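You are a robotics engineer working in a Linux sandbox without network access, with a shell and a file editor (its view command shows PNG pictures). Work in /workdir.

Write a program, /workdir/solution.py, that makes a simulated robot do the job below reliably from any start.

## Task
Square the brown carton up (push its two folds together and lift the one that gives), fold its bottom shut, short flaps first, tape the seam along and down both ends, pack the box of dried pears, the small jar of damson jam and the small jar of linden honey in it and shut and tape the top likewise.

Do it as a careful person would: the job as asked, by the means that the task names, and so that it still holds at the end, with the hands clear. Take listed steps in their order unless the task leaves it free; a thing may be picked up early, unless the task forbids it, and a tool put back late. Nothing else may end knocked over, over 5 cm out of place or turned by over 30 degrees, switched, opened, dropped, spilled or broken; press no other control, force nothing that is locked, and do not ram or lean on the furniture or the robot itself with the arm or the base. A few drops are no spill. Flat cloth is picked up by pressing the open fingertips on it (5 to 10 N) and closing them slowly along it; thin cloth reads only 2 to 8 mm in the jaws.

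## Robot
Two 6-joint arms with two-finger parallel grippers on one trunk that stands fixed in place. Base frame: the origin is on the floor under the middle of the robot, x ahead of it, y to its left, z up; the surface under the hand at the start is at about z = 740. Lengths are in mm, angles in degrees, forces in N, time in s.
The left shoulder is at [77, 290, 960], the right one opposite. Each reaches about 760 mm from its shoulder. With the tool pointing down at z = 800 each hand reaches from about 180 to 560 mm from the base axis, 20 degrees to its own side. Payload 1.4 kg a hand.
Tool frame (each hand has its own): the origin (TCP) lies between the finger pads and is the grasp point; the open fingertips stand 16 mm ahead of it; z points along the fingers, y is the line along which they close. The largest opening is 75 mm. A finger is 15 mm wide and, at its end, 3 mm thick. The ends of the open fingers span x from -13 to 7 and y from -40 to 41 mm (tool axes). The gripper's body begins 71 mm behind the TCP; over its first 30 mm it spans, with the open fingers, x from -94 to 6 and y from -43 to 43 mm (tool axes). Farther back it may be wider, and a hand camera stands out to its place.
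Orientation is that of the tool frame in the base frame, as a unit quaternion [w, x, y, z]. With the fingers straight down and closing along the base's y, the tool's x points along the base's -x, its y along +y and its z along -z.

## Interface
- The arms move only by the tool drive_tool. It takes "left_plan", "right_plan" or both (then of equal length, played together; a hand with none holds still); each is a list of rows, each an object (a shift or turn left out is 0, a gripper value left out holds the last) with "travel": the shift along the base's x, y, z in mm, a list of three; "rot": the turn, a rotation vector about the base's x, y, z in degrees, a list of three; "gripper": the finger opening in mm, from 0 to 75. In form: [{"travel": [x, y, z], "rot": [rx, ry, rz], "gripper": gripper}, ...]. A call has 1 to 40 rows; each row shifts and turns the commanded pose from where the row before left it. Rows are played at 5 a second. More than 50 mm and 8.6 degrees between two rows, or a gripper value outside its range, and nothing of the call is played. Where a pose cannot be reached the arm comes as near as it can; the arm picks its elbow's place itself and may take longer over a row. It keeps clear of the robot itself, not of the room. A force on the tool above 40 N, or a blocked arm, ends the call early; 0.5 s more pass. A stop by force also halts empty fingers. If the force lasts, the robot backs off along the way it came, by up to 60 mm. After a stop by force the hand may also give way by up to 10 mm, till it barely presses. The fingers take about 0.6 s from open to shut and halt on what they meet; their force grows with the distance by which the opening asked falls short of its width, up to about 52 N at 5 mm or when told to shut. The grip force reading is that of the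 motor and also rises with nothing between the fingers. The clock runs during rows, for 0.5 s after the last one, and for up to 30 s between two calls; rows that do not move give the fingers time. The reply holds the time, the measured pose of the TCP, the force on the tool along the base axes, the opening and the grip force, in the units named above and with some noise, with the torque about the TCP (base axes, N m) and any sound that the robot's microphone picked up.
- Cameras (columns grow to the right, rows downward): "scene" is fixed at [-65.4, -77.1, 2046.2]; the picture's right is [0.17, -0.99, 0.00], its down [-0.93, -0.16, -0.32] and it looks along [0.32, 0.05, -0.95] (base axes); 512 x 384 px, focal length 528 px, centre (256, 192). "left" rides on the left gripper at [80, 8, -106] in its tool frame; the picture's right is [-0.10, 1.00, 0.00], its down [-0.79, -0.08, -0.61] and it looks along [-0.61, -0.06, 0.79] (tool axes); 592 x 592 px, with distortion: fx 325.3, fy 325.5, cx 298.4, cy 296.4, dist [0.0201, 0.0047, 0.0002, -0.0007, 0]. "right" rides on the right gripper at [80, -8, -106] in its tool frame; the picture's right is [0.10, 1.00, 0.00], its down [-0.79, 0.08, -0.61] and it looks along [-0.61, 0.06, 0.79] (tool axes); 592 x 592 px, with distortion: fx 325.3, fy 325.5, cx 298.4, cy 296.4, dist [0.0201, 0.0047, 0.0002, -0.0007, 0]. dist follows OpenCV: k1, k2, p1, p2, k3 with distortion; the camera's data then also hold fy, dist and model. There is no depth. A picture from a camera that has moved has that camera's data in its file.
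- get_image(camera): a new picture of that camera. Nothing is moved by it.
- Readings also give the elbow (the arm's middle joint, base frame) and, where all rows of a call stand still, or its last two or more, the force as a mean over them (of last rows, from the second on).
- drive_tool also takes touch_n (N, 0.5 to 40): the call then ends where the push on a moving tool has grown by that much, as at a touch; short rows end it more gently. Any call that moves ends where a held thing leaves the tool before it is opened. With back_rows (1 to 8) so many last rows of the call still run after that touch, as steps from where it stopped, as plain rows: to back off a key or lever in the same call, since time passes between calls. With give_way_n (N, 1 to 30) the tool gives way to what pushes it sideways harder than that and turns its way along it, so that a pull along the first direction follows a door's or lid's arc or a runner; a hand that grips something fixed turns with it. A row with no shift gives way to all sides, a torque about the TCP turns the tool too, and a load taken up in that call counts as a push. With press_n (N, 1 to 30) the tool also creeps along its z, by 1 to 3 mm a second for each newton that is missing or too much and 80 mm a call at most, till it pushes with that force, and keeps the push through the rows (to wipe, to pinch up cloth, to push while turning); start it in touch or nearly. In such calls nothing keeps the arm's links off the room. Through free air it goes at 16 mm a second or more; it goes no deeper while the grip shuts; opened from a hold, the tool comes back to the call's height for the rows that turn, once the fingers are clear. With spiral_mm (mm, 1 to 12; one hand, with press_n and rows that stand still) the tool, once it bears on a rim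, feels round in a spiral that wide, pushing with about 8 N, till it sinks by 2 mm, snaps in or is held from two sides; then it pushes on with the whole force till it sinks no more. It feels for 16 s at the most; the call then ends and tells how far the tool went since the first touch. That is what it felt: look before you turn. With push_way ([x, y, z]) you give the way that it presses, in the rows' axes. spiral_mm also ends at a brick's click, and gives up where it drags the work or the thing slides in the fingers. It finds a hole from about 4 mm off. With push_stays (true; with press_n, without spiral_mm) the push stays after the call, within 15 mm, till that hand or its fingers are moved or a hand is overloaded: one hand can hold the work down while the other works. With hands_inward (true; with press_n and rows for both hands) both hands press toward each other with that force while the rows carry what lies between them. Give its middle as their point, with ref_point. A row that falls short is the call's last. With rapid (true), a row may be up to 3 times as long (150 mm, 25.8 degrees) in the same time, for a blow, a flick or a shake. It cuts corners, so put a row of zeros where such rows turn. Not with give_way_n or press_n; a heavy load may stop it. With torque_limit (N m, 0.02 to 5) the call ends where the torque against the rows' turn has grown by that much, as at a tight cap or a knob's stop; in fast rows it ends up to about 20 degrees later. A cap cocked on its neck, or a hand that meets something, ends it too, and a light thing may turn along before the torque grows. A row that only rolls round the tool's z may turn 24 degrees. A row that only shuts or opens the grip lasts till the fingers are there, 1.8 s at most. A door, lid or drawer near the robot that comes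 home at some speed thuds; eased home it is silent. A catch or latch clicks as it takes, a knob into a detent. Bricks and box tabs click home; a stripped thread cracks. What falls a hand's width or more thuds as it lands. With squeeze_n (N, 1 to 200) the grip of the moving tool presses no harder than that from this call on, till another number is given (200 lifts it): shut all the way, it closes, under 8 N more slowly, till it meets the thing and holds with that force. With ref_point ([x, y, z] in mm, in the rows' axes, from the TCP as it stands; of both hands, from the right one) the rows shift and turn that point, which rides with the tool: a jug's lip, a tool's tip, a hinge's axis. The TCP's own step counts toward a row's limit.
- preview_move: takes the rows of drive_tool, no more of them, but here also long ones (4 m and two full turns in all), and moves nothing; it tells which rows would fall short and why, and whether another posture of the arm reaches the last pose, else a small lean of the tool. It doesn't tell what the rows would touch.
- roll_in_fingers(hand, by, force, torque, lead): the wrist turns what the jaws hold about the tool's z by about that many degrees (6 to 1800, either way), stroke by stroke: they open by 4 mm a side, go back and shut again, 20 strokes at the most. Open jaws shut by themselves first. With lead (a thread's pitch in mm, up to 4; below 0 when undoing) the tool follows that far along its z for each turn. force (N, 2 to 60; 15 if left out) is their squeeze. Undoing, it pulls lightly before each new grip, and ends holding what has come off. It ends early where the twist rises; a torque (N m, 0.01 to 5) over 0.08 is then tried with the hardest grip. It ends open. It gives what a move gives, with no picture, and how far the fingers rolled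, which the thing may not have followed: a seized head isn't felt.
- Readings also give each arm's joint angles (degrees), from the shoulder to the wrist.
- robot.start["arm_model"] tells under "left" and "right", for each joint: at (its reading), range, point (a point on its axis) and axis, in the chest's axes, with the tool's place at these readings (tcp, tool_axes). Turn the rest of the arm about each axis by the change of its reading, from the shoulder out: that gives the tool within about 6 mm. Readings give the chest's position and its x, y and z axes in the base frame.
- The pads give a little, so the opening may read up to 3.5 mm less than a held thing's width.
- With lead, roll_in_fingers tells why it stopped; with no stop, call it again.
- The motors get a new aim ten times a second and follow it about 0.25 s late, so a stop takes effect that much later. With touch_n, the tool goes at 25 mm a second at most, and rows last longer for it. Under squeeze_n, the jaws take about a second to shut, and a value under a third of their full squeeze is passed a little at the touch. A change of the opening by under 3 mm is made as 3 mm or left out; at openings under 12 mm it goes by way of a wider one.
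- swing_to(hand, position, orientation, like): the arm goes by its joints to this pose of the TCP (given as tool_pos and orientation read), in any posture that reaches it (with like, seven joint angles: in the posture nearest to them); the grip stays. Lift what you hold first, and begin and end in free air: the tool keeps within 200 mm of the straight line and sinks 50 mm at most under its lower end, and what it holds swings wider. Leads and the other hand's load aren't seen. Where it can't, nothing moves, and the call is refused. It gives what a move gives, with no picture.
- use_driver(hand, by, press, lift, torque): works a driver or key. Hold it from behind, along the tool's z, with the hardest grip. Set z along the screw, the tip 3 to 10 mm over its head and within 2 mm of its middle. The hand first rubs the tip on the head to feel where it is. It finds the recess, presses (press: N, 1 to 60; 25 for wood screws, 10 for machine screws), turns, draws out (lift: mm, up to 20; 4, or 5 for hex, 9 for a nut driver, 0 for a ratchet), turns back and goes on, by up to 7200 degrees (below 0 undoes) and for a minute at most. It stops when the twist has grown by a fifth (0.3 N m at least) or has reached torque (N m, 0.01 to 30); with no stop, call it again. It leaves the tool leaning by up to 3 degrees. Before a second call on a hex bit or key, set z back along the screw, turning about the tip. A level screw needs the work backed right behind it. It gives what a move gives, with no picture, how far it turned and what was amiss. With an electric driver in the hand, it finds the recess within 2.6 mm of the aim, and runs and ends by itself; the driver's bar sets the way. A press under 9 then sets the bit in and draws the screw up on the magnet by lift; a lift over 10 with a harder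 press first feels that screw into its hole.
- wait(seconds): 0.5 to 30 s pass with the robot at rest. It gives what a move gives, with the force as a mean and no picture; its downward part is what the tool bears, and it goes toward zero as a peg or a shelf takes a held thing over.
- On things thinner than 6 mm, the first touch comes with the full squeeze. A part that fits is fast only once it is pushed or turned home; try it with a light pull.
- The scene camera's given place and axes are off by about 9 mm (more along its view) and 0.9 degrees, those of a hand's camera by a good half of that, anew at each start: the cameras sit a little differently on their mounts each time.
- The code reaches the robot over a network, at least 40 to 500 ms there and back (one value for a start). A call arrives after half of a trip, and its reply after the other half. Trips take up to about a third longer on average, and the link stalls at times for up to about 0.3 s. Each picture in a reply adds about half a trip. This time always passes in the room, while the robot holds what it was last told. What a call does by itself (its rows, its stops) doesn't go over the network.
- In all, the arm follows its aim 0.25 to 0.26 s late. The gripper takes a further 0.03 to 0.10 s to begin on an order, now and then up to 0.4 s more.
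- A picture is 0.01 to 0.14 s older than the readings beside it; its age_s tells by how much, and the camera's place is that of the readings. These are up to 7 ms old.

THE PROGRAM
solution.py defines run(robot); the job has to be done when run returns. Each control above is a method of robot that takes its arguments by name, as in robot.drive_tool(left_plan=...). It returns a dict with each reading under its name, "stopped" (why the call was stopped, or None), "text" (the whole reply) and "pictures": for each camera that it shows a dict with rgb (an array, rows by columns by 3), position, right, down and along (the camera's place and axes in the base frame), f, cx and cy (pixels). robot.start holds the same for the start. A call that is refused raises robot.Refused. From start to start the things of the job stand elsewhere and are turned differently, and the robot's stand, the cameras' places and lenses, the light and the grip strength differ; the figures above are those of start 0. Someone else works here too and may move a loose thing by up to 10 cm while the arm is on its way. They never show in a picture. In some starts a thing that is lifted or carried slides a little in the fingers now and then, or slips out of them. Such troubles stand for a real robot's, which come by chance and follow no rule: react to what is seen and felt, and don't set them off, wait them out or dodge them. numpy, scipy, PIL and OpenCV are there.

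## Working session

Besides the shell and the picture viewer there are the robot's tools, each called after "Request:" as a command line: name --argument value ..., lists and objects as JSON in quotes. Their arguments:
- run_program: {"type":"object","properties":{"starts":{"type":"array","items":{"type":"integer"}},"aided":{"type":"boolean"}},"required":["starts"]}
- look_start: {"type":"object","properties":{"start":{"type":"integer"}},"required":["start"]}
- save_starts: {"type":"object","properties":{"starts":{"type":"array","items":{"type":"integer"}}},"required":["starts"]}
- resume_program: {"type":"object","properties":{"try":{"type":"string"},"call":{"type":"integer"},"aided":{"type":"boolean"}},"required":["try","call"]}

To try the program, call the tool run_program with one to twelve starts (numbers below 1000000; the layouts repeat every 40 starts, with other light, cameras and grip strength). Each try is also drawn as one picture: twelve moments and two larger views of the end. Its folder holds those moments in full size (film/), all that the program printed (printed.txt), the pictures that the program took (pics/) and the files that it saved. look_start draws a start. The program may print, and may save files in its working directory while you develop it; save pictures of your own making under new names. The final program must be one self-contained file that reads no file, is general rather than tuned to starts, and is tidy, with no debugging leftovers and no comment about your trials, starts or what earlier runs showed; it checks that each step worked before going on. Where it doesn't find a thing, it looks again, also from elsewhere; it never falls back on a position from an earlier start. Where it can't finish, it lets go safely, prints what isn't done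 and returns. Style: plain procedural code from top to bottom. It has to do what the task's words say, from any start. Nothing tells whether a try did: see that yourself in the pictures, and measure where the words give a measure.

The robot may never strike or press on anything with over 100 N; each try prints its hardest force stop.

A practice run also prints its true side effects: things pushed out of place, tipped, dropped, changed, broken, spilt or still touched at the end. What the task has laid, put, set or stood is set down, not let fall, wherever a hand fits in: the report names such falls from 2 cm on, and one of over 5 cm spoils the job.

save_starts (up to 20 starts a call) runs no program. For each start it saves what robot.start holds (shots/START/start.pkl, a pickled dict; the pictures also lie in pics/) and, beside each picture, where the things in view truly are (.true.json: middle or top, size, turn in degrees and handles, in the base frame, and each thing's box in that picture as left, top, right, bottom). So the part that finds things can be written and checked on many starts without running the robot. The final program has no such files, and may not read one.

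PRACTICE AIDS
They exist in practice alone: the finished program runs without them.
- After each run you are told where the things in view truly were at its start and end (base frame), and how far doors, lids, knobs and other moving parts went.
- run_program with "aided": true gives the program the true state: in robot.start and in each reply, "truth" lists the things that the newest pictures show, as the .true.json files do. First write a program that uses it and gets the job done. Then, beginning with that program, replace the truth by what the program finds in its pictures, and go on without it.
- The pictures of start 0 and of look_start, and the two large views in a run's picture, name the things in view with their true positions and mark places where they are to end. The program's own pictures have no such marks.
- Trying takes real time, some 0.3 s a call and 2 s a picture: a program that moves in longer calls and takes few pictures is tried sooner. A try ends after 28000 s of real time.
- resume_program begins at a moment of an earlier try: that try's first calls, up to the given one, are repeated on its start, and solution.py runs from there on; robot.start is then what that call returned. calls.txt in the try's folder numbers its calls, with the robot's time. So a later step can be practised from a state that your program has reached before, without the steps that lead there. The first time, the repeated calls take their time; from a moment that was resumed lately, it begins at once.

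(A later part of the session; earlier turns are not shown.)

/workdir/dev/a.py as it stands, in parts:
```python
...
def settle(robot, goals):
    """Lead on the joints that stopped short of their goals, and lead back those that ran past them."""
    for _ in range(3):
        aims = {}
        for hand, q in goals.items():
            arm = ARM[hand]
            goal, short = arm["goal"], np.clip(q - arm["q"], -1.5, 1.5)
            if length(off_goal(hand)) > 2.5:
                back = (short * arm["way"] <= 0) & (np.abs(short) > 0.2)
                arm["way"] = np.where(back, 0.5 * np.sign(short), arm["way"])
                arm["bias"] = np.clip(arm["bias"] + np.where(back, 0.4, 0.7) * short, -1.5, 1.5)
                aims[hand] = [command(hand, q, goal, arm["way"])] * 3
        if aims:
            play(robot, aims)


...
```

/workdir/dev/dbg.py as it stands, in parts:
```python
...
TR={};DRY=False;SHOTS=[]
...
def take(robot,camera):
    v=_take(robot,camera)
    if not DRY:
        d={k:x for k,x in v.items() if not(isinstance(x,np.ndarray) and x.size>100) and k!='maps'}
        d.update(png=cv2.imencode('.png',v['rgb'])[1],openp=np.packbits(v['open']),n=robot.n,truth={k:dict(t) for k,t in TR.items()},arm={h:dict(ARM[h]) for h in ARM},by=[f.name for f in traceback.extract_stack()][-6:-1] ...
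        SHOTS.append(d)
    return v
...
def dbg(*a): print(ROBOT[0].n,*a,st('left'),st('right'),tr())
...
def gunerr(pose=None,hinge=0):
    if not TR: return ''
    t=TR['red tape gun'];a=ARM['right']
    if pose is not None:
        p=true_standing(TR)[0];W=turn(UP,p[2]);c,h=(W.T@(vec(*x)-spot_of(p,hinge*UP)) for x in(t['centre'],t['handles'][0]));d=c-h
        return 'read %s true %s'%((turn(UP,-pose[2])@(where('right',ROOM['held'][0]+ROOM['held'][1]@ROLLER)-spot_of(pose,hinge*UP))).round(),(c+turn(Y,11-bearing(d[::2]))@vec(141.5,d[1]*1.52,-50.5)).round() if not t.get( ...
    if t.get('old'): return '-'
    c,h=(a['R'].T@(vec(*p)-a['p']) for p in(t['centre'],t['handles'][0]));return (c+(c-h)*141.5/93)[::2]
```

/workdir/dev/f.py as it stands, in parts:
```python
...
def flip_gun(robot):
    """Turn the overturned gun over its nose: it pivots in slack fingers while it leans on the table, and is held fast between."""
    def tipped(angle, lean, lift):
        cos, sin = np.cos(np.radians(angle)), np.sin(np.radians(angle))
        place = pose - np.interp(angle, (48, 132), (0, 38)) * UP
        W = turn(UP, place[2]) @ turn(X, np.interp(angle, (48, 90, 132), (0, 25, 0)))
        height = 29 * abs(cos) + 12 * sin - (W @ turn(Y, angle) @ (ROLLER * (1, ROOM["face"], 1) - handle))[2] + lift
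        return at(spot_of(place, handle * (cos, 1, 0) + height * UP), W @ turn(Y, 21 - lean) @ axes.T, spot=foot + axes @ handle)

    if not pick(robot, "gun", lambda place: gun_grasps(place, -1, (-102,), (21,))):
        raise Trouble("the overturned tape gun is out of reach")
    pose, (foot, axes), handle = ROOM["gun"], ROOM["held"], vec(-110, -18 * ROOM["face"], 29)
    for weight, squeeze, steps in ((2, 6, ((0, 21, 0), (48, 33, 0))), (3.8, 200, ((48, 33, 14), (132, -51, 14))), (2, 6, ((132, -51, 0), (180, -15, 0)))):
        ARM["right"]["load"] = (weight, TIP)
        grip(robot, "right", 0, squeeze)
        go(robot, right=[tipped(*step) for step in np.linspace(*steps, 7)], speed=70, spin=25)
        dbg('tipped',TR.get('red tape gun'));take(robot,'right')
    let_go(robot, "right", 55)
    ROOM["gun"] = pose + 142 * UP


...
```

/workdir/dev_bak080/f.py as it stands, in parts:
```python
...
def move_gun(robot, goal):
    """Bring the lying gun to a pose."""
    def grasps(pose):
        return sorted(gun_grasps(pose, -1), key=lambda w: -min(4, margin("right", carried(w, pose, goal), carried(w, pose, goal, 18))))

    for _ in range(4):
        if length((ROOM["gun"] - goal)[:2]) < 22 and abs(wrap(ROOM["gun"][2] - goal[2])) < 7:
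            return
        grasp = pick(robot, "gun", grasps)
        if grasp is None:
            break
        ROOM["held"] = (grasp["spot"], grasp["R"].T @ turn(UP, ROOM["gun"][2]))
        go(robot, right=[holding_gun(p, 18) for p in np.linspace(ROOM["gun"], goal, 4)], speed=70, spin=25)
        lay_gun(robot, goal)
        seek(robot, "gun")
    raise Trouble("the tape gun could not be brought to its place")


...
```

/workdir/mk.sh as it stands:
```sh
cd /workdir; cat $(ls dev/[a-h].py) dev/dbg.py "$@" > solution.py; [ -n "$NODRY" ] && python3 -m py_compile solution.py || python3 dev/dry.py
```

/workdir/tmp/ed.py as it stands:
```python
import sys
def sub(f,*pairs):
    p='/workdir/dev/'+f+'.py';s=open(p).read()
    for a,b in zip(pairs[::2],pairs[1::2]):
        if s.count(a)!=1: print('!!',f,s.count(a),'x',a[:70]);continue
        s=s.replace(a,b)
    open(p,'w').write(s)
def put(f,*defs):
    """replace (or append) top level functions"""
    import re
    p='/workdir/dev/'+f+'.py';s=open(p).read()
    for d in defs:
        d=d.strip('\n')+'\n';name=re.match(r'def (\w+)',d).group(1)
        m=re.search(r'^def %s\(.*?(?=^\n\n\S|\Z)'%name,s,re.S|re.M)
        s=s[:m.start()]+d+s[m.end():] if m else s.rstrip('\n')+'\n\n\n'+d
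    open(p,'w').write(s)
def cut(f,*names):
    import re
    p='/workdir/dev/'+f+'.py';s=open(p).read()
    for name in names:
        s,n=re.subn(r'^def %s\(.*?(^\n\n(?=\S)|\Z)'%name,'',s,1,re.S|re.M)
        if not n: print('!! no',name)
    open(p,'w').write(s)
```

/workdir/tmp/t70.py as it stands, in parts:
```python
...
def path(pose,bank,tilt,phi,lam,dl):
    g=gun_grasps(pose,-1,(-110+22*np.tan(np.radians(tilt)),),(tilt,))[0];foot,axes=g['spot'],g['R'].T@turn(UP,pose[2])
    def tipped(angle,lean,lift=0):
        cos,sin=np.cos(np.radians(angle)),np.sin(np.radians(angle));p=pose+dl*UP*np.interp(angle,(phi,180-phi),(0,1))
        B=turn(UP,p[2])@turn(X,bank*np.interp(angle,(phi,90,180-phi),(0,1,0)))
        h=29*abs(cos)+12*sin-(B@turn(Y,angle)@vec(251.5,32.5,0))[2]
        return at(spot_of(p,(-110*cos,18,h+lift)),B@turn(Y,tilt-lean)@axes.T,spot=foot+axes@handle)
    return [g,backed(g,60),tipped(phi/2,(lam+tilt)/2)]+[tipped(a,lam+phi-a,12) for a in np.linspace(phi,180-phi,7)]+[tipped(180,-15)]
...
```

```bash
cd /workdir && sed -e "s/C\[[23].*//; s/tipped {'name.*}//; s/L e.*R e/R e/" runs/088_start2/out.txt | cut -c1-200
```

```text
resumed 085_start2/mark_g2.pkl
fallen [(0.45, -1), (0.05, -1), (-0.02, 1), (-0.09, 1)] [ 405.5 -510.2   38.6]
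133 pick gun [ 409. -503.   41.] err [4.6 6.3]
fallen [(1.16, -1), (-0.03, 1), (-0.06, 1), (-0.1, -1)] [ 409.1 -452.5  -98.6]
160 pick gun [ 402. -464.  -98.] err [ 5.3 -9.6]
162  R e6,-1,-8 F0,1,-4 g22 
165  R e-2,-7,-14 F1,0,-4 g22 
168  R e8,-5,14 F0,-1,6 g23 
fallen [(3.41, 1), (0.94, -1), (-0.04, 1), (-0.08, -1)] [ 399.1 -483.7   45.8]
184 pick gun [ 401. -483.   44.] err [1.2 6.2]
fallen [(3.57, 1), (0.72, -1), (0.01, -1), (-0.03, 1)] [ 421.5 -504.4   31.6]
{'name': 'red tape gun', 'centre': [424.0, -504.0, 769.0], 'size': [307.0, 125.0, 58.0], 'yaw': 30.0, 'tilt': 0, 'foot_top_z': [740.0, 798.0], 'handles': [[351.0, -566.0, 769.0]]}
END call 196 t=322 cpu=2
```

```bash
cd /workdir && python3 - <<'E'
import sys;sys.path.insert(0,'tmp')
from ed import *
sub('f',"""dbg('tipped',TR.get('red tape gun'));take(robot,'right')""","dbg('tipped')")
sub('h',"    for _ in range(3):\n        try:\n            step","    for _ in range(4):\n        try:\n            step")
E
sed -i '/^FINGERTIPS/d' dev/a.py; grep -n FINGERTIPS dev/[a-h].py
ls -t runs/*/mark_m1.pkl | head -1; M=m1 ./mk.sh dev/x.py | grep -E "Trouble|DONE|dry|FAILED|line" | cut -c1-220; cp -r dev dev_bak089
```

```text
runs/080_start44/mark_m1.pkl
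run line 1943 main line 2005 carry_out line 1858 tape line 1708 tape_seam line 1668 gunerr line 1978 KeyError('red tape gun')
dry left [-12. -20.  58. -52.  30. -50.] [ 48.  57. 148.  78.  97.  80.] t=259
dry right [-44. -22.  45. -59.  19. -92.] [ 75.  69. 135.  81. 139.  89.] t=259
```

```bash
cd /workdir && sed -i "s/    if not TR: return ''/    if 'red tape gun' not in TR: return ''/" dev/dbg.py; M=m1 ./mk.sh dev/x.py | grep -E "Trouble|DONE|dry|FAILED|line" | cut -c1-220
```

```text
ALL DONE
dry left [-12. -20.  38. -71.  13. -92.] [ 48.  57. 149.  82. 110. 111.] t=1043
dry right [-44. -22.  40. -63.   7. -99.] [ 75.  69. 143.  83. 139.  96.] t=1043
```

Request:
run_program --starts '[2,3,6,44,45,7,9,10,12,81,16,22]' --aided true

```text
start 2: the program ran to its end; ended at 928 s after 474 calls; force stops 0; side effects: none; picture: runs/089_start2/film.png
truly, at the start (base frame, mm): brown carton middle [303.0, -167.0, 742.0], turned -74.0 degrees; box of dried pears middle [481.0, 174.0, 770.0], turned -117.0 degrees; brown carton inside top [260.0, -180.0, 813.0], turned -74.0 degrees; small jar of damson jam middle [334.0, 103.0, 776.0], turned -139.0 degrees; small jar of linden honey middle [562.0, -18.0, 776.0], turned -33.0 degrees; brown carton back wall middle [342.0, -301.0, 751.0], turned to 178.0 degrees (shut 90.0, open 0.0); brown carton back top flap middle [425.0, -277.0, 751.0], turned to 0.0 degrees (shut 90.0, open 0.0); brown carton front top flap middle [386.0, -143.0, 742.0], turned to 0.0 degrees (shut 90.0, open 0.0); brown carton left wall middle [295.0, -138.0, 748.0], turned to 2.0 degrees (shut 90.0, open 0.0); brown carton left top flap middle [374.0, -115.0, 748.0], turned to 0.0 degrees (shut 90.0, open 0.0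); brown carton back bottom flap middle [259.0, -326.0, 751.0], turned to 0.0 degrees (shut 90.0, open 0.0); brown carton front bottom flap middle [220.0, -191.0, 742.0], turned to 0.0 degrees (shut 90.0, open 0.0); brown carton left bottom flap middle [216.0, -161.0, 748.0], turned to 0.0 degrees (shut 90.0, open 0.0); folded green t-shirt middle [377.0, 690.0, 771.0], turned -89.0 degrees; folded blue t-shirt middle [380.0, 694.0, 750.0], turned -91.0 degrees; red tape gun middle [418.0, -563.0, 769.0], turned 21.0 degrees
truly, at the end (base frame, mm): brown carton middle [433.0, -83.0, 885.0], turned 82.0 degrees; box of dried pears middle [306.0, 262.0, 770.0], turned -138.0 degrees; brown carton inside top [389.0, -77.0, 814.0], turned 82.0 degrees; brown carton left wall middle [419.0, -181.0, 813.0], turned to 87.3 degrees (shut 90.0, open 0.0); brown carton left bottom flap middle [378.0, -139.0, 815.0], turned to 89.8 degrees (shut 90.0, open 0.0); red tape gun middle [431.0, -453.0, 769.0], turned 55.0 degrees; brown carton left top flap middle [501.0, -192.0, 813.0], turned to 1.1 degrees (shut 90.0, open 0.0); brown carton front bottom flap middle [383.0, -76.0, 850.0], turned to 90.2 degrees (shut 90.0, open 0.0); brown carton front top flap middle [519.0, -96.0, 885.0], turned to 0.3 degrees (shut 90.0, open 0.0); brown carton back bottom flap middle [384.0, -70.0, 777.0], turned to 90.2 degrees (shut 90.0, open 0.0); brown carton back wall middle [434.0, -77.0, 742.0], turned to 92.7 degrees (shut 90.0, open 0.0); brown carton right bottom flap middle [397.0, -8.0, 812.0], turned to 89.8 degrees (shut 90.0, open 0.0); brown carton right wall middle [449.0, 21.0, 813.0], turned to 87.3 degrees (shut 90.0, open 0.0); brown carton right top flap middle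 [530.0, 9.0, 814.0], turned to 0.0 degrees (shut 90.0, open 0.0)
truly, parts that move: brown carton back wall turns from 90 (shut) to 0 (open) degrees: 178 at the start, 45 to 178 on the way, 92.7 at the end; brown carton back top flap turns from 90 (shut) to 0 (open) degrees: 0 at the start, -1 to 3.1 on the way, 0.7 at the end; brown carton front top flap turns from 90 (shut) to 0 (open) degrees: 0 at the start, -1.3 to 3.1 on the way, 0.3 at the end; brown carton left wall turns from 90 (shut) to 0 (open) degrees: 2 at the start, 2 to 135 on the way, 87.3 at the end; brown carton left top flap turns from 90 (shut) to 0 (open) degrees: 0 at the start, 0 to 3.8 on the way, 1.1 at the end; brown carton back bottom flap turns from 90 (shut) to 0 (open) degrees: 0 at the start, -6.7 to 90.3 on the way, 90.2 at the end; brown carton front bottom flap turns from 90 (shut) to 0 (open) degrees: 0 at the start, -2.1 to 90.4 on the way, 90.2 at the end; brown carton left bottom flap turns from 90 (shut) to 0 (open) degrees: 0 at the start, -0.5 to 113.8 on the way, 89.8 at the end

start 3: the program ran to its end; ended at 151 s after 99 calls; force stops 0; side effects: none; picture: runs/089_start3/film.png
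truly, at the start (base frame, mm): brown carton middle [350.0, -147.0, 742.0], turned -71.0 degrees; box of dried pears middle [268.0, 94.0, 770.0], turned -90.0 degrees; brown carton inside top [308.0, -162.0, 813.0], turned -71.0 degrees; small jar of damson jam middle [443.0, 121.0, 776.0], turned -108.0 degrees; small jar of linden honey middle [417.0, 27.0, 776.0], turned 139.0 degrees; brown carton back wall middle [396.0, -279.0, 751.0], turned to 178.0 degrees (shut 90.0, open 0.0); brown carton left wall middle [340.0, -118.0, 748.0], turned to 2.0 degrees (shut 90.0, open 0.0); brown carton front bottom flap middle [268.0, -175.0, 742.0], turned to 0.0 degrees (shut 90.0, open 0.0); brown carton left bottom flap middle [262.0, -146.0, 748.0], turned to 0.0 degrees (shut 90.0, open 0.0); brown carton back bottom flap middle [315.0, -307.0, 751.0], turned to 0.0 degrees (shut 90.0, open 0.0); brown carton front top flap middle [431.0, -118.0, 742.0], turned to 0.0 degrees (shut 90.0, open 0.0); brown carton left top flap middle [418.0, -91.0, 748.0], turned to 0.0 degrees (shut 90.0, open 0.0); brown carton back top flap middle [478.0, -250.0, 751.0], turned to 0.0 degrees (shut 90.0, open 0.0); folded green t-shirt middle [377.0, 690.0, 771.0], turned -89.0 degrees; folded blue t-shirt middle [380.0, 694.0, 750.0], turned -91.0 degrees; red tape gun middle [401.0, -527.0, 769.0], turned 16.0 degrees
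truly, at the end (base frame, mm): brown carton middle [350.0, -147.0, 742.0], turned -71.0 degrees; box of dried pears middle [233.0, 44.0, 770.0], turned -93.0 degrees; brown carton inside top [308.0, -162.0, 813.0], turned -71.0 degrees; small jar of damson jam middle [443.0, 121.0, 776.0], turned -108.0 degrees; small jar of linden honey middle [417.0, 27.0, 776.0], turned 139.0 degrees; brown carton back bottom flap middle [315.0, -307.0, 751.0], turned to 0.0 degrees (shut 90.0, open 0.0); brown carton back wall middle [396.0, -279.0, 751.0], turned to 178.0 degrees (shut 90.0, open 0.0); brown carton front bottom flap middle [268.0, -175.0, 742.0], turned to 0.0 degrees (shut 90.0, open 0.0); brown carton left bottom flap middle [262.0, -146.0, 748.0], turned to 0.0 degrees (shut 90.0, open 0.0); red tape gun middle [401.0, -527.0, 769.0], turned 16.0 degrees; brown carton back top flap middle [478.0, -250.0, 751.0], turned to 0.0 degrees (shut 90.0, open 0.0); brown carton left wall middle [340.0, -118.0, 748.0], turned to 2.0 degrees (shut 90.0, open 0.0); brown carton front top flap middle [431.0, -118.0, 742.0], turned to 0.0 degrees (shut 90.0, open 0.0); brown carton left top flap middle [418.0, -91.0, 748.0], turned to 0.0 degrees (shut 90.0, open 0.0); folded green t-shirt middle [377.0, 690.0, 771.0], turned -89.0 degrees; folded blue t-shirt middle [380.0, 694.0, 750.0], turned -91.0 degrees
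truly, parts that move: brown carton back wall turns from 90 (shut) to 0 (open) degrees: 178 at the start, 178 to 178 on the way, 178 at the end; brown carton left wall turns from 90 (shut) to 0 (open) degrees: 2 at the start, 2 to 2 on the way, 2 at the end; brown carton front bottom flap turns from 90 (shut) to 0 (open) degrees: 0 at the start, 0 to 0 on the way, 0 at the end; brown carton left bottom flap turns from 90 (shut) to 0 (open) degrees: 0 at the start, 0 to 0 on the way, 0 at the end; brown carton back bottom flap turns from 90 (shut) to 0 (open) degrees: 0 at the start, 0 to 0 on the way, 0 at the end; brown carton front top flap turns from 90 (shut) to 0 (open) degrees: 0 at the start, 0 to 0 on the way, 0 at the end; brown carton left top flap turns from 90 (shut) to 0 (open) degrees: 0 at the start, 0 to 0 on the way, 0 at the end; brown carton back top flap turns from 90 (shut) to 0 (open) degrees: 0 at the start, 0 to 0 on the way, 0 at the end

start 6: the program ran to its end; ended at 1159 s after 544 calls; force stops 1, the hardest at 63 N; side effects: none; picture: runs/089_start6/film.png
truly, at the start (base frame, mm): brown carton middle [547.0, -95.0, 742.0], turned -107.0 degrees; box of dried pears middle [335.0, -14.0, 770.0], turned -51.0 degrees; brown carton inside top [504.0, -82.0, 813.0], turned -107.0 degrees; small jar of damson jam middle [499.0, 252.0, 776.0], turned 87.0 degrees; small jar of linden honey middle [302.0, 138.0, 776.0], turned 73.0 degrees; brown carton back bottom flap middle [423.0, -204.0, 751.0], turned to 0.0 degrees (shut 90.0, open 0.0); brown carton right bottom flap middle [418.0, -234.0, 744.0], turned to -0.0 degrees (shut 90.0, open 0.0); brown carton front bottom flap middle [464.0, -70.0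, 742.0], turned to 0.0 degrees (shut 90.0, open 0.0); brown carton left bottom flap middle [477.0, -42.0, 748.0], turned to 0.0 degrees (shut 90.0, open 0.0); brown carton back wall middle [506.0, -229.0, 751.0], turned to 178.0 degrees (shut 90.0, open 0.0); brown carton left wall middle [556.0, -66.0, 748.0], turned to 2.0 degrees (shut 90.0, open 0.0); brown carton back top flap middle [589.0, -254.0, 751.0], turned to 0.0 degrees (shut 90.0, open 0.0); brown carton front top flap middle [629.0, -120.0, 742.0], turned to 0.0 degrees (shut 90.0, open 0.0); brown carton left top flap middle [635.0, -90.0, 748.0], turned to 0.0 degrees (shut 90.0, open 0.0)
truly, at the end (base frame, mm): brown carton middle [478.0, -5.0, 861.0], turned 125.0 degrees; box of dried pears middle [296.0, 271.0, 770.0], turned -69.0 degrees; brown carton inside top [419.0, -46.0, 906.0], turned 125.0 degrees; small jar of damson jam middle [499.0, 252.0, 776.0], turned 87.0 degrees; small jar of linden honey middle [293.0, 400.0, 776.0], turned 131.0 degrees; red tape gun middle [419.0, -406.0, 789.0], turned 89.0 degrees; brown carton back wall middle [357.0, -82.0, 861.0], turned to 92.8 degrees (shut 90.0, open 0.0); brown carton back bottom flap middle [386.0, -61.0, 912.0], turned to 90.3 degrees (shut 90.0, open 0.0); brown carton left bottom flap middle [456.0, -97.0, 908.0], turned to 90.0 degrees (shut 90.0, open 0.0); brown carton left wall middle [475.0, -127.0, 861.0], turned to 87.2 degrees (shut 90.0, open 0.0); brown carton right wall middle [360.0, 40.0, 861.0], turned to 87.2 degrees (shut 90.0, open 0.0); brown carton back top flap middle [357.0, -82.0, 775.0], turned to -0.0 degrees (shut 90.0, open 0.0); brown carton right bottom flap middle [379.0, 10.0, 908.0], turned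 to 90.0 degrees (shut 90.0, open 0.0); brown carton left top flap middle [475.0, -127.0, 779.0], turned to 1.5 degrees (shut 90.0, open 0.0); brown carton front bottom flap middle [449.0, -26.0, 912.0], turned to 90.3 degrees (shut 90.0, open 0.0); brown carton right top flap middle [360.0, 40.0, 779.0], turned to -0.0 degrees (shut 90.0, open 0.0)
truly, parts that move: brown carton back bottom flap turns from 90 (shut) to 0 (open) degrees: 0 at the start, -4.8 to 90.3 on the way, 90.3 at the end; brown carton right bottom flap turns from 90 (shut) to 0 (open) degrees: -0 at the start, -0 to 106.6 on the way, 90 at the end; brown carton front bottom flap turns from 90 (shut) to 0 (open) degrees: 0 at the start, -2.5 to 90.4 on the way, 90.3 at the end; brown carton left bottom flap turns from 90 (shut) to 0 (open) degrees: 0 at the start, -2 to 112.7 on the way, 90 at the end; brown carton back wall turns from 90 (shut) to 0 (open) degrees: 178 at the start, 45.7 to 178 on the way, 92.8 at the end; brown carton left wall turns from 90 (shut) to 0 (open) degrees: 2 at the start, 2 to 134.3 on the way, 87.2 at the end; brown carton back top flap turns from 90 (shut) to 0 (open) degrees: 0 at the start, -0.4 to 2.9 on the way, -0 at the end; brown carton front top flap turns from 90 (shut) to 0 (open) degrees: 0 at the start, -0.1 to 3.3 on the way, 0.6 at the end

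start 44: the program ran to its end; ended at 1881 s after 898 calls; force stops 0; side effects: none; picture: runs/089_start44/film.png
truly, at the start (base frame, mm): brown carton middle [523.0, -143.0, 742.0], turned -105.0 degrees; box of dried pears middle [673.0, 12.0, 770.0], turned -91.0 degrees; brown carton inside top [480.0, -132.0, 813.0], turned -105.0 degrees; small jar of damson jam middle [579.0, 44.0, 776.0], turned 55.0 degrees; small jar of linden honey middle [430.0, 24.0, 776.0], turned -134.0 degrees; brown carton back bottom flap middle [404.0, -256.0, 751.0], turned to 0.0 degrees (shut 90.0, open 0.0); brown carton front bottom flap middle [440.0, -121.0, 742.0], turned to 0.0 degrees (shut 90.0, open 0.0); brown carton left bottom flap middle [451.0, -93.0, 748.0], turned to 0.0 degrees (shut 90.0, open 0.0); brown carton back wall middle [487.0, -278.0, 751.0], turned to 178.0 degrees (shut 90.0, open 0.0); brown carton left wall middle [531.0, -114.0, 748.0], turned to 2.0 degrees (shut 90.0, open 0.0); folded green t-shirt middle [527.0, 640.0, 771.0], turned -89.0 degrees; folded blue t-shirt middle [530.0, 644.0, 750.0], turned -91.0 degrees; brown carton back top flap middle [571.0, -300.0, 751.0], turned to 0.0 degrees (shut 90.0, open 0.0); brown carton front top flap middle [607.0, -165.0, 742.0], turned to 0.0 degrees (shut 90.0, open 0.0); brown carton left top flap middle [611.0, -135.0, 748.0], turned to 0.0 degrees (shut 90.0, open 0.0)
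truly, at the end (base frame, mm): brown carton middle [494.0, -31.0, 792.0], turned -55.0 degrees; brown carton back top flap middle [405.0, -92.0, 843.0], turned to 90.2 degrees (shut 90.0, open 0.0); brown carton back wall middle [376.0, -113.0, 792.0], turned to 90.3 degrees (shut 90.0, open 0.0); brown carton right top flap middle [472.0, -126.0, 839.0], turned to 89.9 degrees (shut 90.0, open 0.0); brown carton right wall middle [492.0, -156.0, 792.0], turned to 89.7 degrees (shut 90.0, open 0.0); brown carton front top flap middle [464.0, -51.0, 843.0], turned to 90.3 degrees (shut 90.0, open 0.0); brown carton back bottom flap middle [405.0, -92.0, 742.0], turned to 90.0 degrees (shut 90.0, open 0.0); brown carton left top flap middle [397.0, -17.0, 839.0], turned to 89.9 degrees (shut 90.0, open 0.0); brown carton left wall middle [377.0, 12.0, 792.0], turned to 89.7 degrees (shut 90.0, open 0.0); red tape gun middle [551.0, -559.0, 769.0], turned 3.0 degrees
truly, parts that move: brown carton back bottom flap turns from 90 (shut) to 0 (open) degrees: 0 at the start, -6 to 90.3 on the way, 90 at the end; brown carton front bottom flap turns from 90 (shut) to 0 (open) degrees: 0 at the start, -1.5 to 90.4 on the way, 90 at the end; brown carton left bottom flap turns from 90 (shut) to 0 (open) degrees: 0 at the start, -0.6 to 115.9 on the way, 89.7 at the end; brown carton back wall turns from 90 (shut) to 0 (open) degrees: 178 at the start, 45 to 178 on the way, 90.3 at the end; brown carton left wall turns from 90 (shut) to 0 (open) degrees: 2 at the start, 2 to 135 on the way, 89.7 at the end; brown carton back top flap turns from 90 (shut) to 0 (open) degrees: 0 at the start, -0.9 to 90.3 on the way, 90.2 at the end; brown carton front top flap turns from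 90 (shut) to 0 (open) degrees: 0 at the start, -1.9 to 90.3 on the way, 90.3 at the end; brown carton left top flap turns from 90 (shut) to 0 (open) degrees: 0 at the start, -0.6 to 106 on the way, 89.9 at the end

start 45: the program ran to its end; ended at 2060 s after 884 calls; force stops 1, the hardest at 40 N; side effects: none; picture: runs/089_start45/film.png
truly, at the start (base frame, mm): brown carton middle [378.0, -231.0, 742.0], turned -99.0 degrees; box of dried pears middle [614.0, 19.0, 770.0], turned 104.0 degrees; brown carton inside top [334.0, -224.0, 813.0], turned -99.0 degrees; small jar of damson jam middle [474.0, -70.0, 776.0], turned 139.0 degrees; small jar of linden honey middle [370.0, 62.0, 776.0], turned 175.0 degrees; brown carton left bottom flap middle [302.0, -188.0, 748.0], turned to 0.0 degrees (shut 90.0, open 0.0); brown carton front bottom flap middle [293.0, -217.0, 742.0], turned to 0.0 degrees (shut 90.0, open 0.0); brown carton left wall middle [383.0, -201.0, 748.0], turned to 2.0 degrees (shut 90.0, open 0.0); brown carton back bottom flap middle [270.0, -355.0, 751.0], turned to 0.0 degrees (shut 90.0, open 0.0); brown carton back wall middle [355.0, -369.0, 751.0], turned to 178.0 degrees (shut 90.0, open 0.0); brown carton left top flap middle [464.0, -215.0, 748.0], turned to 0.0 degrees (shut 90.0, open 0.0); brown carton front top flap middle [463.0, -245.0, 742.0], turned to 0.0 degrees (shut 90.0, open 0.0); folded green t-shirt middle [427.0, 590.0, 771.0], turned -89.0 degrees; brown carton back top flap middle [440.0, -383.0, 751.0], turned to 0.0 degrees (shut 90.0, open 0.0); folded blue t-shirt middle [430.0, 594.0, 750.0], turned -91.0 degrees
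truly, at the end (base frame, mm): brown carton middle [478.0, -27.0, 792.0], turned -56.0 degrees; red tape gun middle [463.0, -432.0, 789.0], turned 122.0 degrees; brown carton back top flap middle [393.0, -93.0, 843.0], turned to 90.3 degrees (shut 90.0, open 0.0); brown carton right top flap middle [457.0, -126.0, 839.0], turned to 90.0 degrees (shut 90.0, open 0.0); brown carton back wall middle [363.0, -113.0, 792.0], turned to 92.6 degrees (shut 90.0, open 0.0); brown carton right wall middle [478.0, -154.0, 792.0], turned to 87.4 degrees (shut 90.0, open 0.0); brown carton front top flap middle [449.0, -47.0, 843.0], turned to 90.3 degrees (shut 90.0, open 0.0); brown carton back bottom flap middle [393.0, -93.0, 742.0], turned to 90.0 degrees (shut 90.0, open 0.0); brown carton left top flap middle [385.0, -15.0, 839.0], turned to 90.0 degrees (shut 90.0, open 0.0); brown carton left wall middle [363.0, 14.0, 792.0], turned to 87.4 degrees (shut 90.0, open 0.0)
truly, parts that move: brown carton left bottom flap turns from 90 (shut) to 0 (open) degrees: 0 at the start, -0.9 to 117.2 on the way, 89.7 at the end; brown carton front bottom flap turns from 90 (shut) to 0 (open) degrees: 0 at the start, -3.5 to 90.4 on the way, 90 at the end; brown carton left wall turns from 90 (shut) to 0 (open) degrees: 2 at the start, 2 to 135 on the way, 87.4 at the end; brown carton back bottom flap turns from 90 (shut) to 0 (open) degrees: 0 at the start, -8.3 to 90.3 on the way, 90 at the end; brown carton back wall turns from 90 (shut) to 0 (open) degrees: 178 at the start, 45 to 178 on the way, 92.6 at the end; brown carton left top flap turns from 90 (shut) to 0 (open) degrees: 0 at the start, -0.6 to 103.2 on the way, 90 at the end; brown carton front top flap turns from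 90 (shut) to 0 (open) degrees: 0 at the start, -1.5 to 90.3 on the way, 90.3 at the end; brown carton back top flap turns from 90 (shut) to 0 (open) degrees: 0 at the start, -0.4 to 90.3 on the way, 90.3 at the end

start 7: the program ran to its end; ended at 1894 s after 819 calls; force stops 0; side effects: none; picture: runs/089_start7/film.png
truly, at the start (base frame, mm): box of dried pears middle [562.0, 67.0, 770.0], turned -156.0 degrees; brown carton inside top [483.0, -165.0, 813.0], turned -121.0 degrees; small jar of damson jam middle [403.0, -20.0, 776.0], turned -113.0 degrees; small jar of linden honey middle [437.0, 141.0, 776.0], turned 146.0 degrees; brown carton back bottom flap middle [375.0, -264.0, 751.0], turned to 0.0 degrees (shut 90.0, open 0.0); brown carton front bottom flap middle [447.0, -144.0, 742.0], turned to 0.0 degrees (shut 90.0, open 0.0); brown carton back wall middle [450.0, -308.0, 751.0], turned to 178.0 degrees (shut 90.0, open 0.0); brown carton left bottom flap middle [465.0, -120.0, 748.0], turned to 0.0 degrees (shut 90.0, open 0.0); brown carton left wall middle [536.0, -162.0, 748.0], turned to 2.0 degrees (shut 90.0, open 0.0); brown carton back top flap middle [524.0, -352.0, 751.0], turned to 0.0 degrees (shut 90.0, open 0.0); folded green t-shirt middle [427.0, 640.0, 771.0], turned -89.0 degrees; folded blue t-shirt middle [430.0, 644.0, 750.0], turned -91.0 degrees; brown carton front top flap middle [595.0, -232.0, 742.0], turned to 0.0 degrees (shut 90.0, open 0.0); brown carton left top flap middle [607.0, -204.0, 748.0], turned to 0.0 degrees (shut 90.0, open 0.0)
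truly, at the end (base frame, mm): brown carton middle [483.0, -27.0, 792.0], turned -54.0 degrees; brown carton back top flap middle [399.0, -95.0, 843.0], turned to 90.3 degrees (shut 90.0, open 0.0); brown carton back wall middle [370.0, -116.0, 792.0], turned to 92.7 degrees (shut 90.0, open 0.0); brown carton right top flap middle [463.0, -126.0, 839.0], turned to 90.0 degrees (shut 90.0, open 0.0); brown carton right wall middle [485.0, -154.0, 792.0], turned to 87.3 degrees (shut 90.0, open 0.0); brown carton front top flap middle [454.0, -48.0, 843.0], turned to 90.3 degrees (shut 90.0, open 0.0); brown carton back bottom flap middle [399.0, -95.0, 742.0], turned to 90.0 degrees (shut 90.0, open 0.0); brown carton left top flap middle [389.0, -16.0, 839.0], turned to 90.0 degrees (shut 90.0, open 0.0); brown carton left wall middle [367.0, 12.0, 792.0], turned to 87.3 degrees (shut 90.0, open 0.0); red tape gun middle [564.0, -583.0, 769.0], turned -1.0 degrees
truly, parts that move: brown carton back bottom flap turns from 90 (shut) to 0 (open) degrees: 0 at the start, -6.6 to 90.3 on the way, 90 at the end; brown carton front bottom flap turns from 90 (shut) to 0 (open) degrees: 0 at the start, -2.8 to 90.3 on the way, 90 at the end; brown carton back wall turns from 90 (shut) to 0 (open) degrees: 178 at the start, 45 to 178 on the way, 92.7 at the end; brown carton left bottom flap turns from 90 (shut) to 0 (open) degrees: 0 at the start, -0.9 to 114.3 on the way, 89.7 at the end; brown carton left wall turns from 90 (shut) to 0 (open) degrees: 2 at the start, 2 to 135 on the way, 87.3 at the end; brown carton back top flap turns from 90 (shut) to 0 (open) degrees: 0 at the start, -0.8 to 90.3 on the way, 90.3 at the end; brown carton front top flap turns from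 90 (shut) to 0 (open) degrees: 0 at the start, -1.5 to 90.3 on the way, 90.3 at the end; brown carton left top flap turns from 90 (shut) to 0 (open) degrees: 0 at the start, -0.3 to 104.6 on the way, 90 at the end

start 9: the program ran to its end; ended at 1557 s after 808 calls; force stops 0; side effects: none; picture: runs/089_start9/film.png
truly, at the start (base frame, mm): brown carton middle [428.0, -277.0, 742.0], turned -106.0 degrees; box of dried pears middle [387.0, 136.0, 770.0], turned -24.0 degrees; brown carton inside top [385.0, -264.0, 813.0], turned -106.0 degrees; small jar of damson jam middle [369.0, 47.0, 776.0], turned -90.0 degrees; small jar of linden honey middle [519.0, -49.0, 776.0], turned -52.0 degrees; brown carton left bottom flap middle [357.0, -225.0, 748.0], turned to 0.0 degrees (shut 90.0, open 0.0); brown carton front bottom flap middle [345.0, -253.0, 742.0], turned to 0.0 degrees (shut 90.0, open 0.0); brown carton left wall middle [437.0, -248.0, 748.0], turned to 2.0 degrees (shut 90.0, open 0.0); brown carton back bottom flap middle [307.0, -387.0, 751.0], turned to 0.0 degrees (shut 90.0, open 0.0); folded green t-shirt middle [377.0, 640.0, 771.0], turned -89.0 degrees; brown carton back wall middle [390.0, -411.0, 751.0], turned to 178.0 degrees (shut 90.0, open 0.0); folded blue t-shirt middle [380.0, 644.0, 750.0], turned -91.0 degrees; brown carton left top flap middle [516.0, -270.0, 748.0], turned to 0.0 degrees (shut 90.0, open 0.0); brown carton front top flap middle [511.0, -300.0, 742.0], turned to 0.0 degrees (shut 90.0, open 0.0); brown carton back top flap middle [473.0, -435.0, 751.0], turned to 0.0 degrees (shut 90.0, open 0.0)
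truly, at the end (base frame, mm): brown carton middle [470.0, -32.0, 792.0], turned -56.0 degrees; brown carton back top flap middle [385.0, -98.0, 843.0], turned to 90.3 degrees (shut 90.0, open 0.0); brown carton right top flap middle [449.0, -131.0, 839.0], turned to 89.9 degrees (shut 90.0, open 0.0); brown carton back wall middle [355.0, -118.0, 792.0], turned to 92.6 degrees (shut 90.0, open 0.0); brown carton right wall middle [470.0, -159.0, 792.0], turned to 87.4 degrees (shut 90.0, open 0.0); brown carton front top flap middle [441.0, -52.0, 843.0], turned to 90.3 degrees (shut 90.0, open 0.0); brown carton back bottom flap middle [385.0, -98.0, 742.0], turned to 90.0 degrees (shut 90.0, open 0.0); brown carton left top flap middle [377.0, -20.0, 839.0], turned to 89.9 degrees (shut 90.0, open 0.0); red tape gun middle [395.0, -626.0, 769.0], turned 4.0 degrees; folded green t-shirt middle [377.0, 640.0, 771.0], turned -89.0 degrees; brown carton left wall middle [355.0, 9.0, 792.0], turned to 87.4 degrees (shut 90.0, open 0.0); folded blue t-shirt middle [380.0, 644.0, 750.0], turned -91.0 degrees
truly, parts that move: brown carton left bottom flap turns from 90 (shut) to 0 (open) degrees: 0 at the start, -0.2 to 118.2 on the way, 89.7 at the end; brown carton front bottom flap turns from 90 (shut) to 0 (open) degrees: 0 at the start, -1.8 to 90.4 on the way, 90 at the end; brown carton left wall turns from 90 (shut) to 0 (open) degrees: 2 at the start, 2 to 135 on the way, 87.4 at the end; brown carton back bottom flap turns from 90 (shut) to 0 (open) degrees: 0 at the start, -5.4 to 90.3 on the way, 90 at the end; brown carton back wall turns from 90 (shut) to 0 (open) degrees: 178 at the start, 45 to 178 on the way, 92.6 at the end; brown carton left top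 flap turns from 90 (shut) to 0 (open) degrees: 0 at the start, -0.9 to 105.9 on the way, 89.9 at the end; brown carton front top flap turns from 90 (shut) to 0 (open) degrees: 0 at the start, -0.6 to 90.3 on the way, 90.3 at the end; brown carton back top flap turns from 90 (shut) to 0 (open) degrees: 0 at the start, -1 to 90.3 on the way, 90.3 at the end

start 10: the program ran to its end; ended at 1465 s after 749 calls; force stops 0; side effects: none; picture: runs/089_start10/film.png
truly, at the start (base frame, mm): brown carton middle [501.0, -150.0, 742.0], turned -41.0 degrees; box of dried pears middle [529.0, 256.0, 770.0], turned 144.0 degrees; brown carton inside top [471.0, -184.0, 813.0], turned -41.0 degrees; small jar of damson jam middle [353.0, 96.0, 776.0], turned 94.0 degrees; small jar of linden honey middle [546.0, 64.0, 776.0], turned 143.0 degrees; brown carton left bottom flap middle [423.0, -192.0, 748.0], turned to 0.0 degrees (shut 90.0, open 0.0); brown carton front bottom flap middle [443.0, -215.0, 742.0], turned to 0.0 degrees (shut 90.0, open 0.0); brown carton left wall middle [478.0, -130.0, 748.0], turned to 2.0 degrees (shut 90.0, open 0.0); brown carton left top flap middle [533.0, -68.0, 748.0], turned to 0.0 degrees (shut 90.0, open 0.0); brown carton front top flap middle [558.0, -86.0, 742.0], turned to 0.0 degrees (shut 90.0, open 0.0); brown carton back bottom flap middle [548.0, -308.0, 751.0], turned to 0.0 degrees (shut 90.0, open 0.0); brown carton back wall middle [605.0, -243.0, 751.0], turned to 178.0 degrees (shut 90.0, open 0.0); brown carton back top flap middle [663.0, -178.0, 751.0], turned to 0.0 degrees (shut 90.0, open 0.0)
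truly, at the end (base frame, mm): brown carton middle [358.0, -114.0, 792.0], turned 123.0 degrees; box of dried pears middle [410.0, -76.0, 773.0], turned -146.0 degrees; small jar of linden honey middle [452.0, -126.0, 783.0], turned -67.0 degrees; red tape gun middle [430.0, -451.0, 769.0], turned 52.0 degrees; brown carton front top flap middle [382.0, -99.0, 865.0], turned to 51.8 degrees (shut 90.0, open 0.0); brown carton left top flap middle [452.0, -129.0, 840.0], turned to 88.6 degrees (shut 90.0, open 0.0); brown carton left wall middle [472.0, -158.0, 792.0], turned to 87.3 degrees (shut 90.0, open 0.0); brown carton back top flap middle [452.0, -46.0, 865.0], turned to 52.8 degrees (shut 90.0, open 0.0); brown carton left bottom flap middle [452.0, -129.0, 745.0], turned to 89.7 degrees (shut 90.0, open 0.0); brown carton front bottom flap middle [388.0, -94.0, 742.0], turned to 90.0 degrees (shut 90.0, open 0.0); brown carton right top flap middle [382.0, -16.0, 840.0], turned to 88.7 degrees (shut 90.0, open 0.0); brown carton right wall middle [362.0, 13.0, 792.0], turned to 87.3 degrees (shut 90.0, open 0.0); brown carton back wall middle [476.0, -31.0, 792.0], turned to 92.7 degrees (shut 90.0, open 0.0); brown carton back bottom flap middle [446.0, -50.0, 742.0], turned to 90.0 degrees (shut 90.0, open 0.0); brown carton right bottom flap middle [382.0, -16.0, 745.0], turned to 89.7 degrees (shut 90.0, open 0.0)
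truly, parts that move: brown carton left bottom flap turns from 90 (shut) to 0 (open) degrees: 0 at the start, -0.1 to 119.3 on the way, 89.7 at the end; brown carton front bottom flap turns from 90 (shut) to 0 (open) degrees: 0 at the start, -1.5 to 90.4 on the way, 90 at the end; brown carton left wall turns from 90 (shut) to 0 (open) degrees: 2 at the start, 2 to 135 on the way, 87.3 at the end; brown carton left top flap turns from 90 (shut) to 0 (open) degrees: 0 at the start, -0.1 to 98.1 on the way, 88.6 at the end; brown carton front top flap turns from 90 (shut) to 0 (open) degrees: 0 at the start, -2 to 90.3 on the way, 51.8 at the end; brown carton back bottom flap turns from 90 (shut) to 0 (open) degrees: 0 at the start, -6.4 to 90.3 on the way, 90 at the end; brown carton back wall turns from 90 (shut) to 0 (open) degrees: 178 at the start, 45 to 178 on the way, 92.7 at the end; brown carton back top flap turns from 90 (shut) to 0 (open) degrees: 0 at the start, -0.6 to 90.3 on the way, 52.8 at the end

start 12: the program ran to its end; ended at 1791 s after 901 calls; force stops 0; side effects: none; picture: runs/089_start12/film.png
truly, at the start (base frame, mm): brown carton middle [520.0, -94.0, 742.0], turned -101.0 degrees; box of dried pears middle [531.0, 217.0, 770.0], turned 70.0 degrees; brown carton inside top [476.0, -86.0, 813.0], turned -101.0 degrees; small jar of damson jam middle [394.0, 151.0, 776.0], turned -3.0 degrees; small jar of linden honey middle [517.0, 110.0, 776.0], turned -107.0 degrees; brown carton back bottom flap middle [408.0, -215.0, 751.0], turned to 0.0 degrees (shut 90.0, open 0.0); brown carton front bottom flap middle [435.0, -78.0, 742.0], turned to 0.0 degrees (shut 90.0, open 0.0); brown carton left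 bottom flap middle [445.0, -49.0, 748.0], turned to 0.0 degrees (shut 90.0, open 0.0); brown carton back wall middle [493.0, -232.0, 751.0], turned to 178.0 degrees (shut 90.0, open 0.0); brown carton left wall middle [526.0, -65.0, 748.0], turned to 2.0 degrees (shut 90.0, open 0.0); brown carton back top flap middle [577.0, -248.0, 751.0], turned to 0.0 degrees (shut 90.0, open 0.0); brown carton front top flap middle [605.0, -111.0, 742.0], turned to 0.0 degrees (shut 90.0, open 0.0); brown carton left top flap middle [607.0, -81.0, 748.0], turned to 0.0 degrees (shut 90.0, open 0.0); red tape gun middle [497.0, -446.0, 769.0], turned 32.0 degrees
truly, at the end (base frame, mm): brown carton middle [481.0, -23.0, 792.0], turned -54.0 degrees; brown carton back top flap middle [397.0, -91.0, 843.0], turned to 90.3 degrees (shut 90.0, open 0.0); brown carton back wall middle [368.0, -112.0, 792.0], turned to 92.6 degrees (shut 90.0, open 0.0); brown carton right top flap middle [462.0, -122.0, 839.0], turned to 90.0 degrees (shut 90.0, open 0.0); red tape gun middle [493.0, -446.0, 769.0], turned 33.0 degrees; brown carton right wall middle [484.0, -150.0, 792.0], turned to 87.4 degrees (shut 90.0, open 0.0); brown carton front top flap middle [452.0, -44.0, 843.0], turned to 90.3 degrees (shut 90.0, open 0.0); brown carton back bottom flap middle [397.0, -91.0, 742.0], turned to 90.0 degrees (shut 90.0, open 0.0); brown carton left top flap middle [388.0, -13.0, 839.0], turned to 90.0 degrees (shut 90.0, open 0.0); brown carton left wall middle [365.0, 15.0, 792.0], turned to 87.4 degrees (shut 90.0, open 0.0)
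truly, parts that move: brown carton back bottom flap turns from 90 (shut) to 0 (open) degrees: 0 at the start, -8.1 to 90.3 on the way, 90 at the end; brown carton front bottom flap turns from 90 (shut) to 0 (open) degrees: 0 at the start, -2.7 to 90.3 on the way, 90 at the end; brown carton left bottom flap turns from 90 (shut) to 0 (open) degrees: 0 at the start, -1.6 to 115.8 on the way, 89.7 at the end; brown carton back wall turns from 90 (shut) to 0 (open) degrees: 178 at the start, 45 to 178 on the way, 92.6 at the end; brown carton left wall turns from 90 (shut) to 0 (open) degrees: 2 at the start, 2 to 135 on the way, 87.4 at the end; brown carton back top flap turns from 90 (shut) to 0 (open) degrees: 0 at the start, -1.3 to 90.3 on the way, 90.3 at the end; brown carton front top flap turns from 90 (shut) to 0 (open) degrees: 0 at the start, -1.8 to 90.3 on the way, 90.3 at the end; brown carton left top flap turns from 90 (shut) to 0 (open) degrees: 0 at the start, -0.1 to 99.3 on the way, 90 at the end

start 81: the program ran to its end; ended at 1624 s after 822 calls; force stops 0; side effects: none; picture: runs/089_start81/film.png
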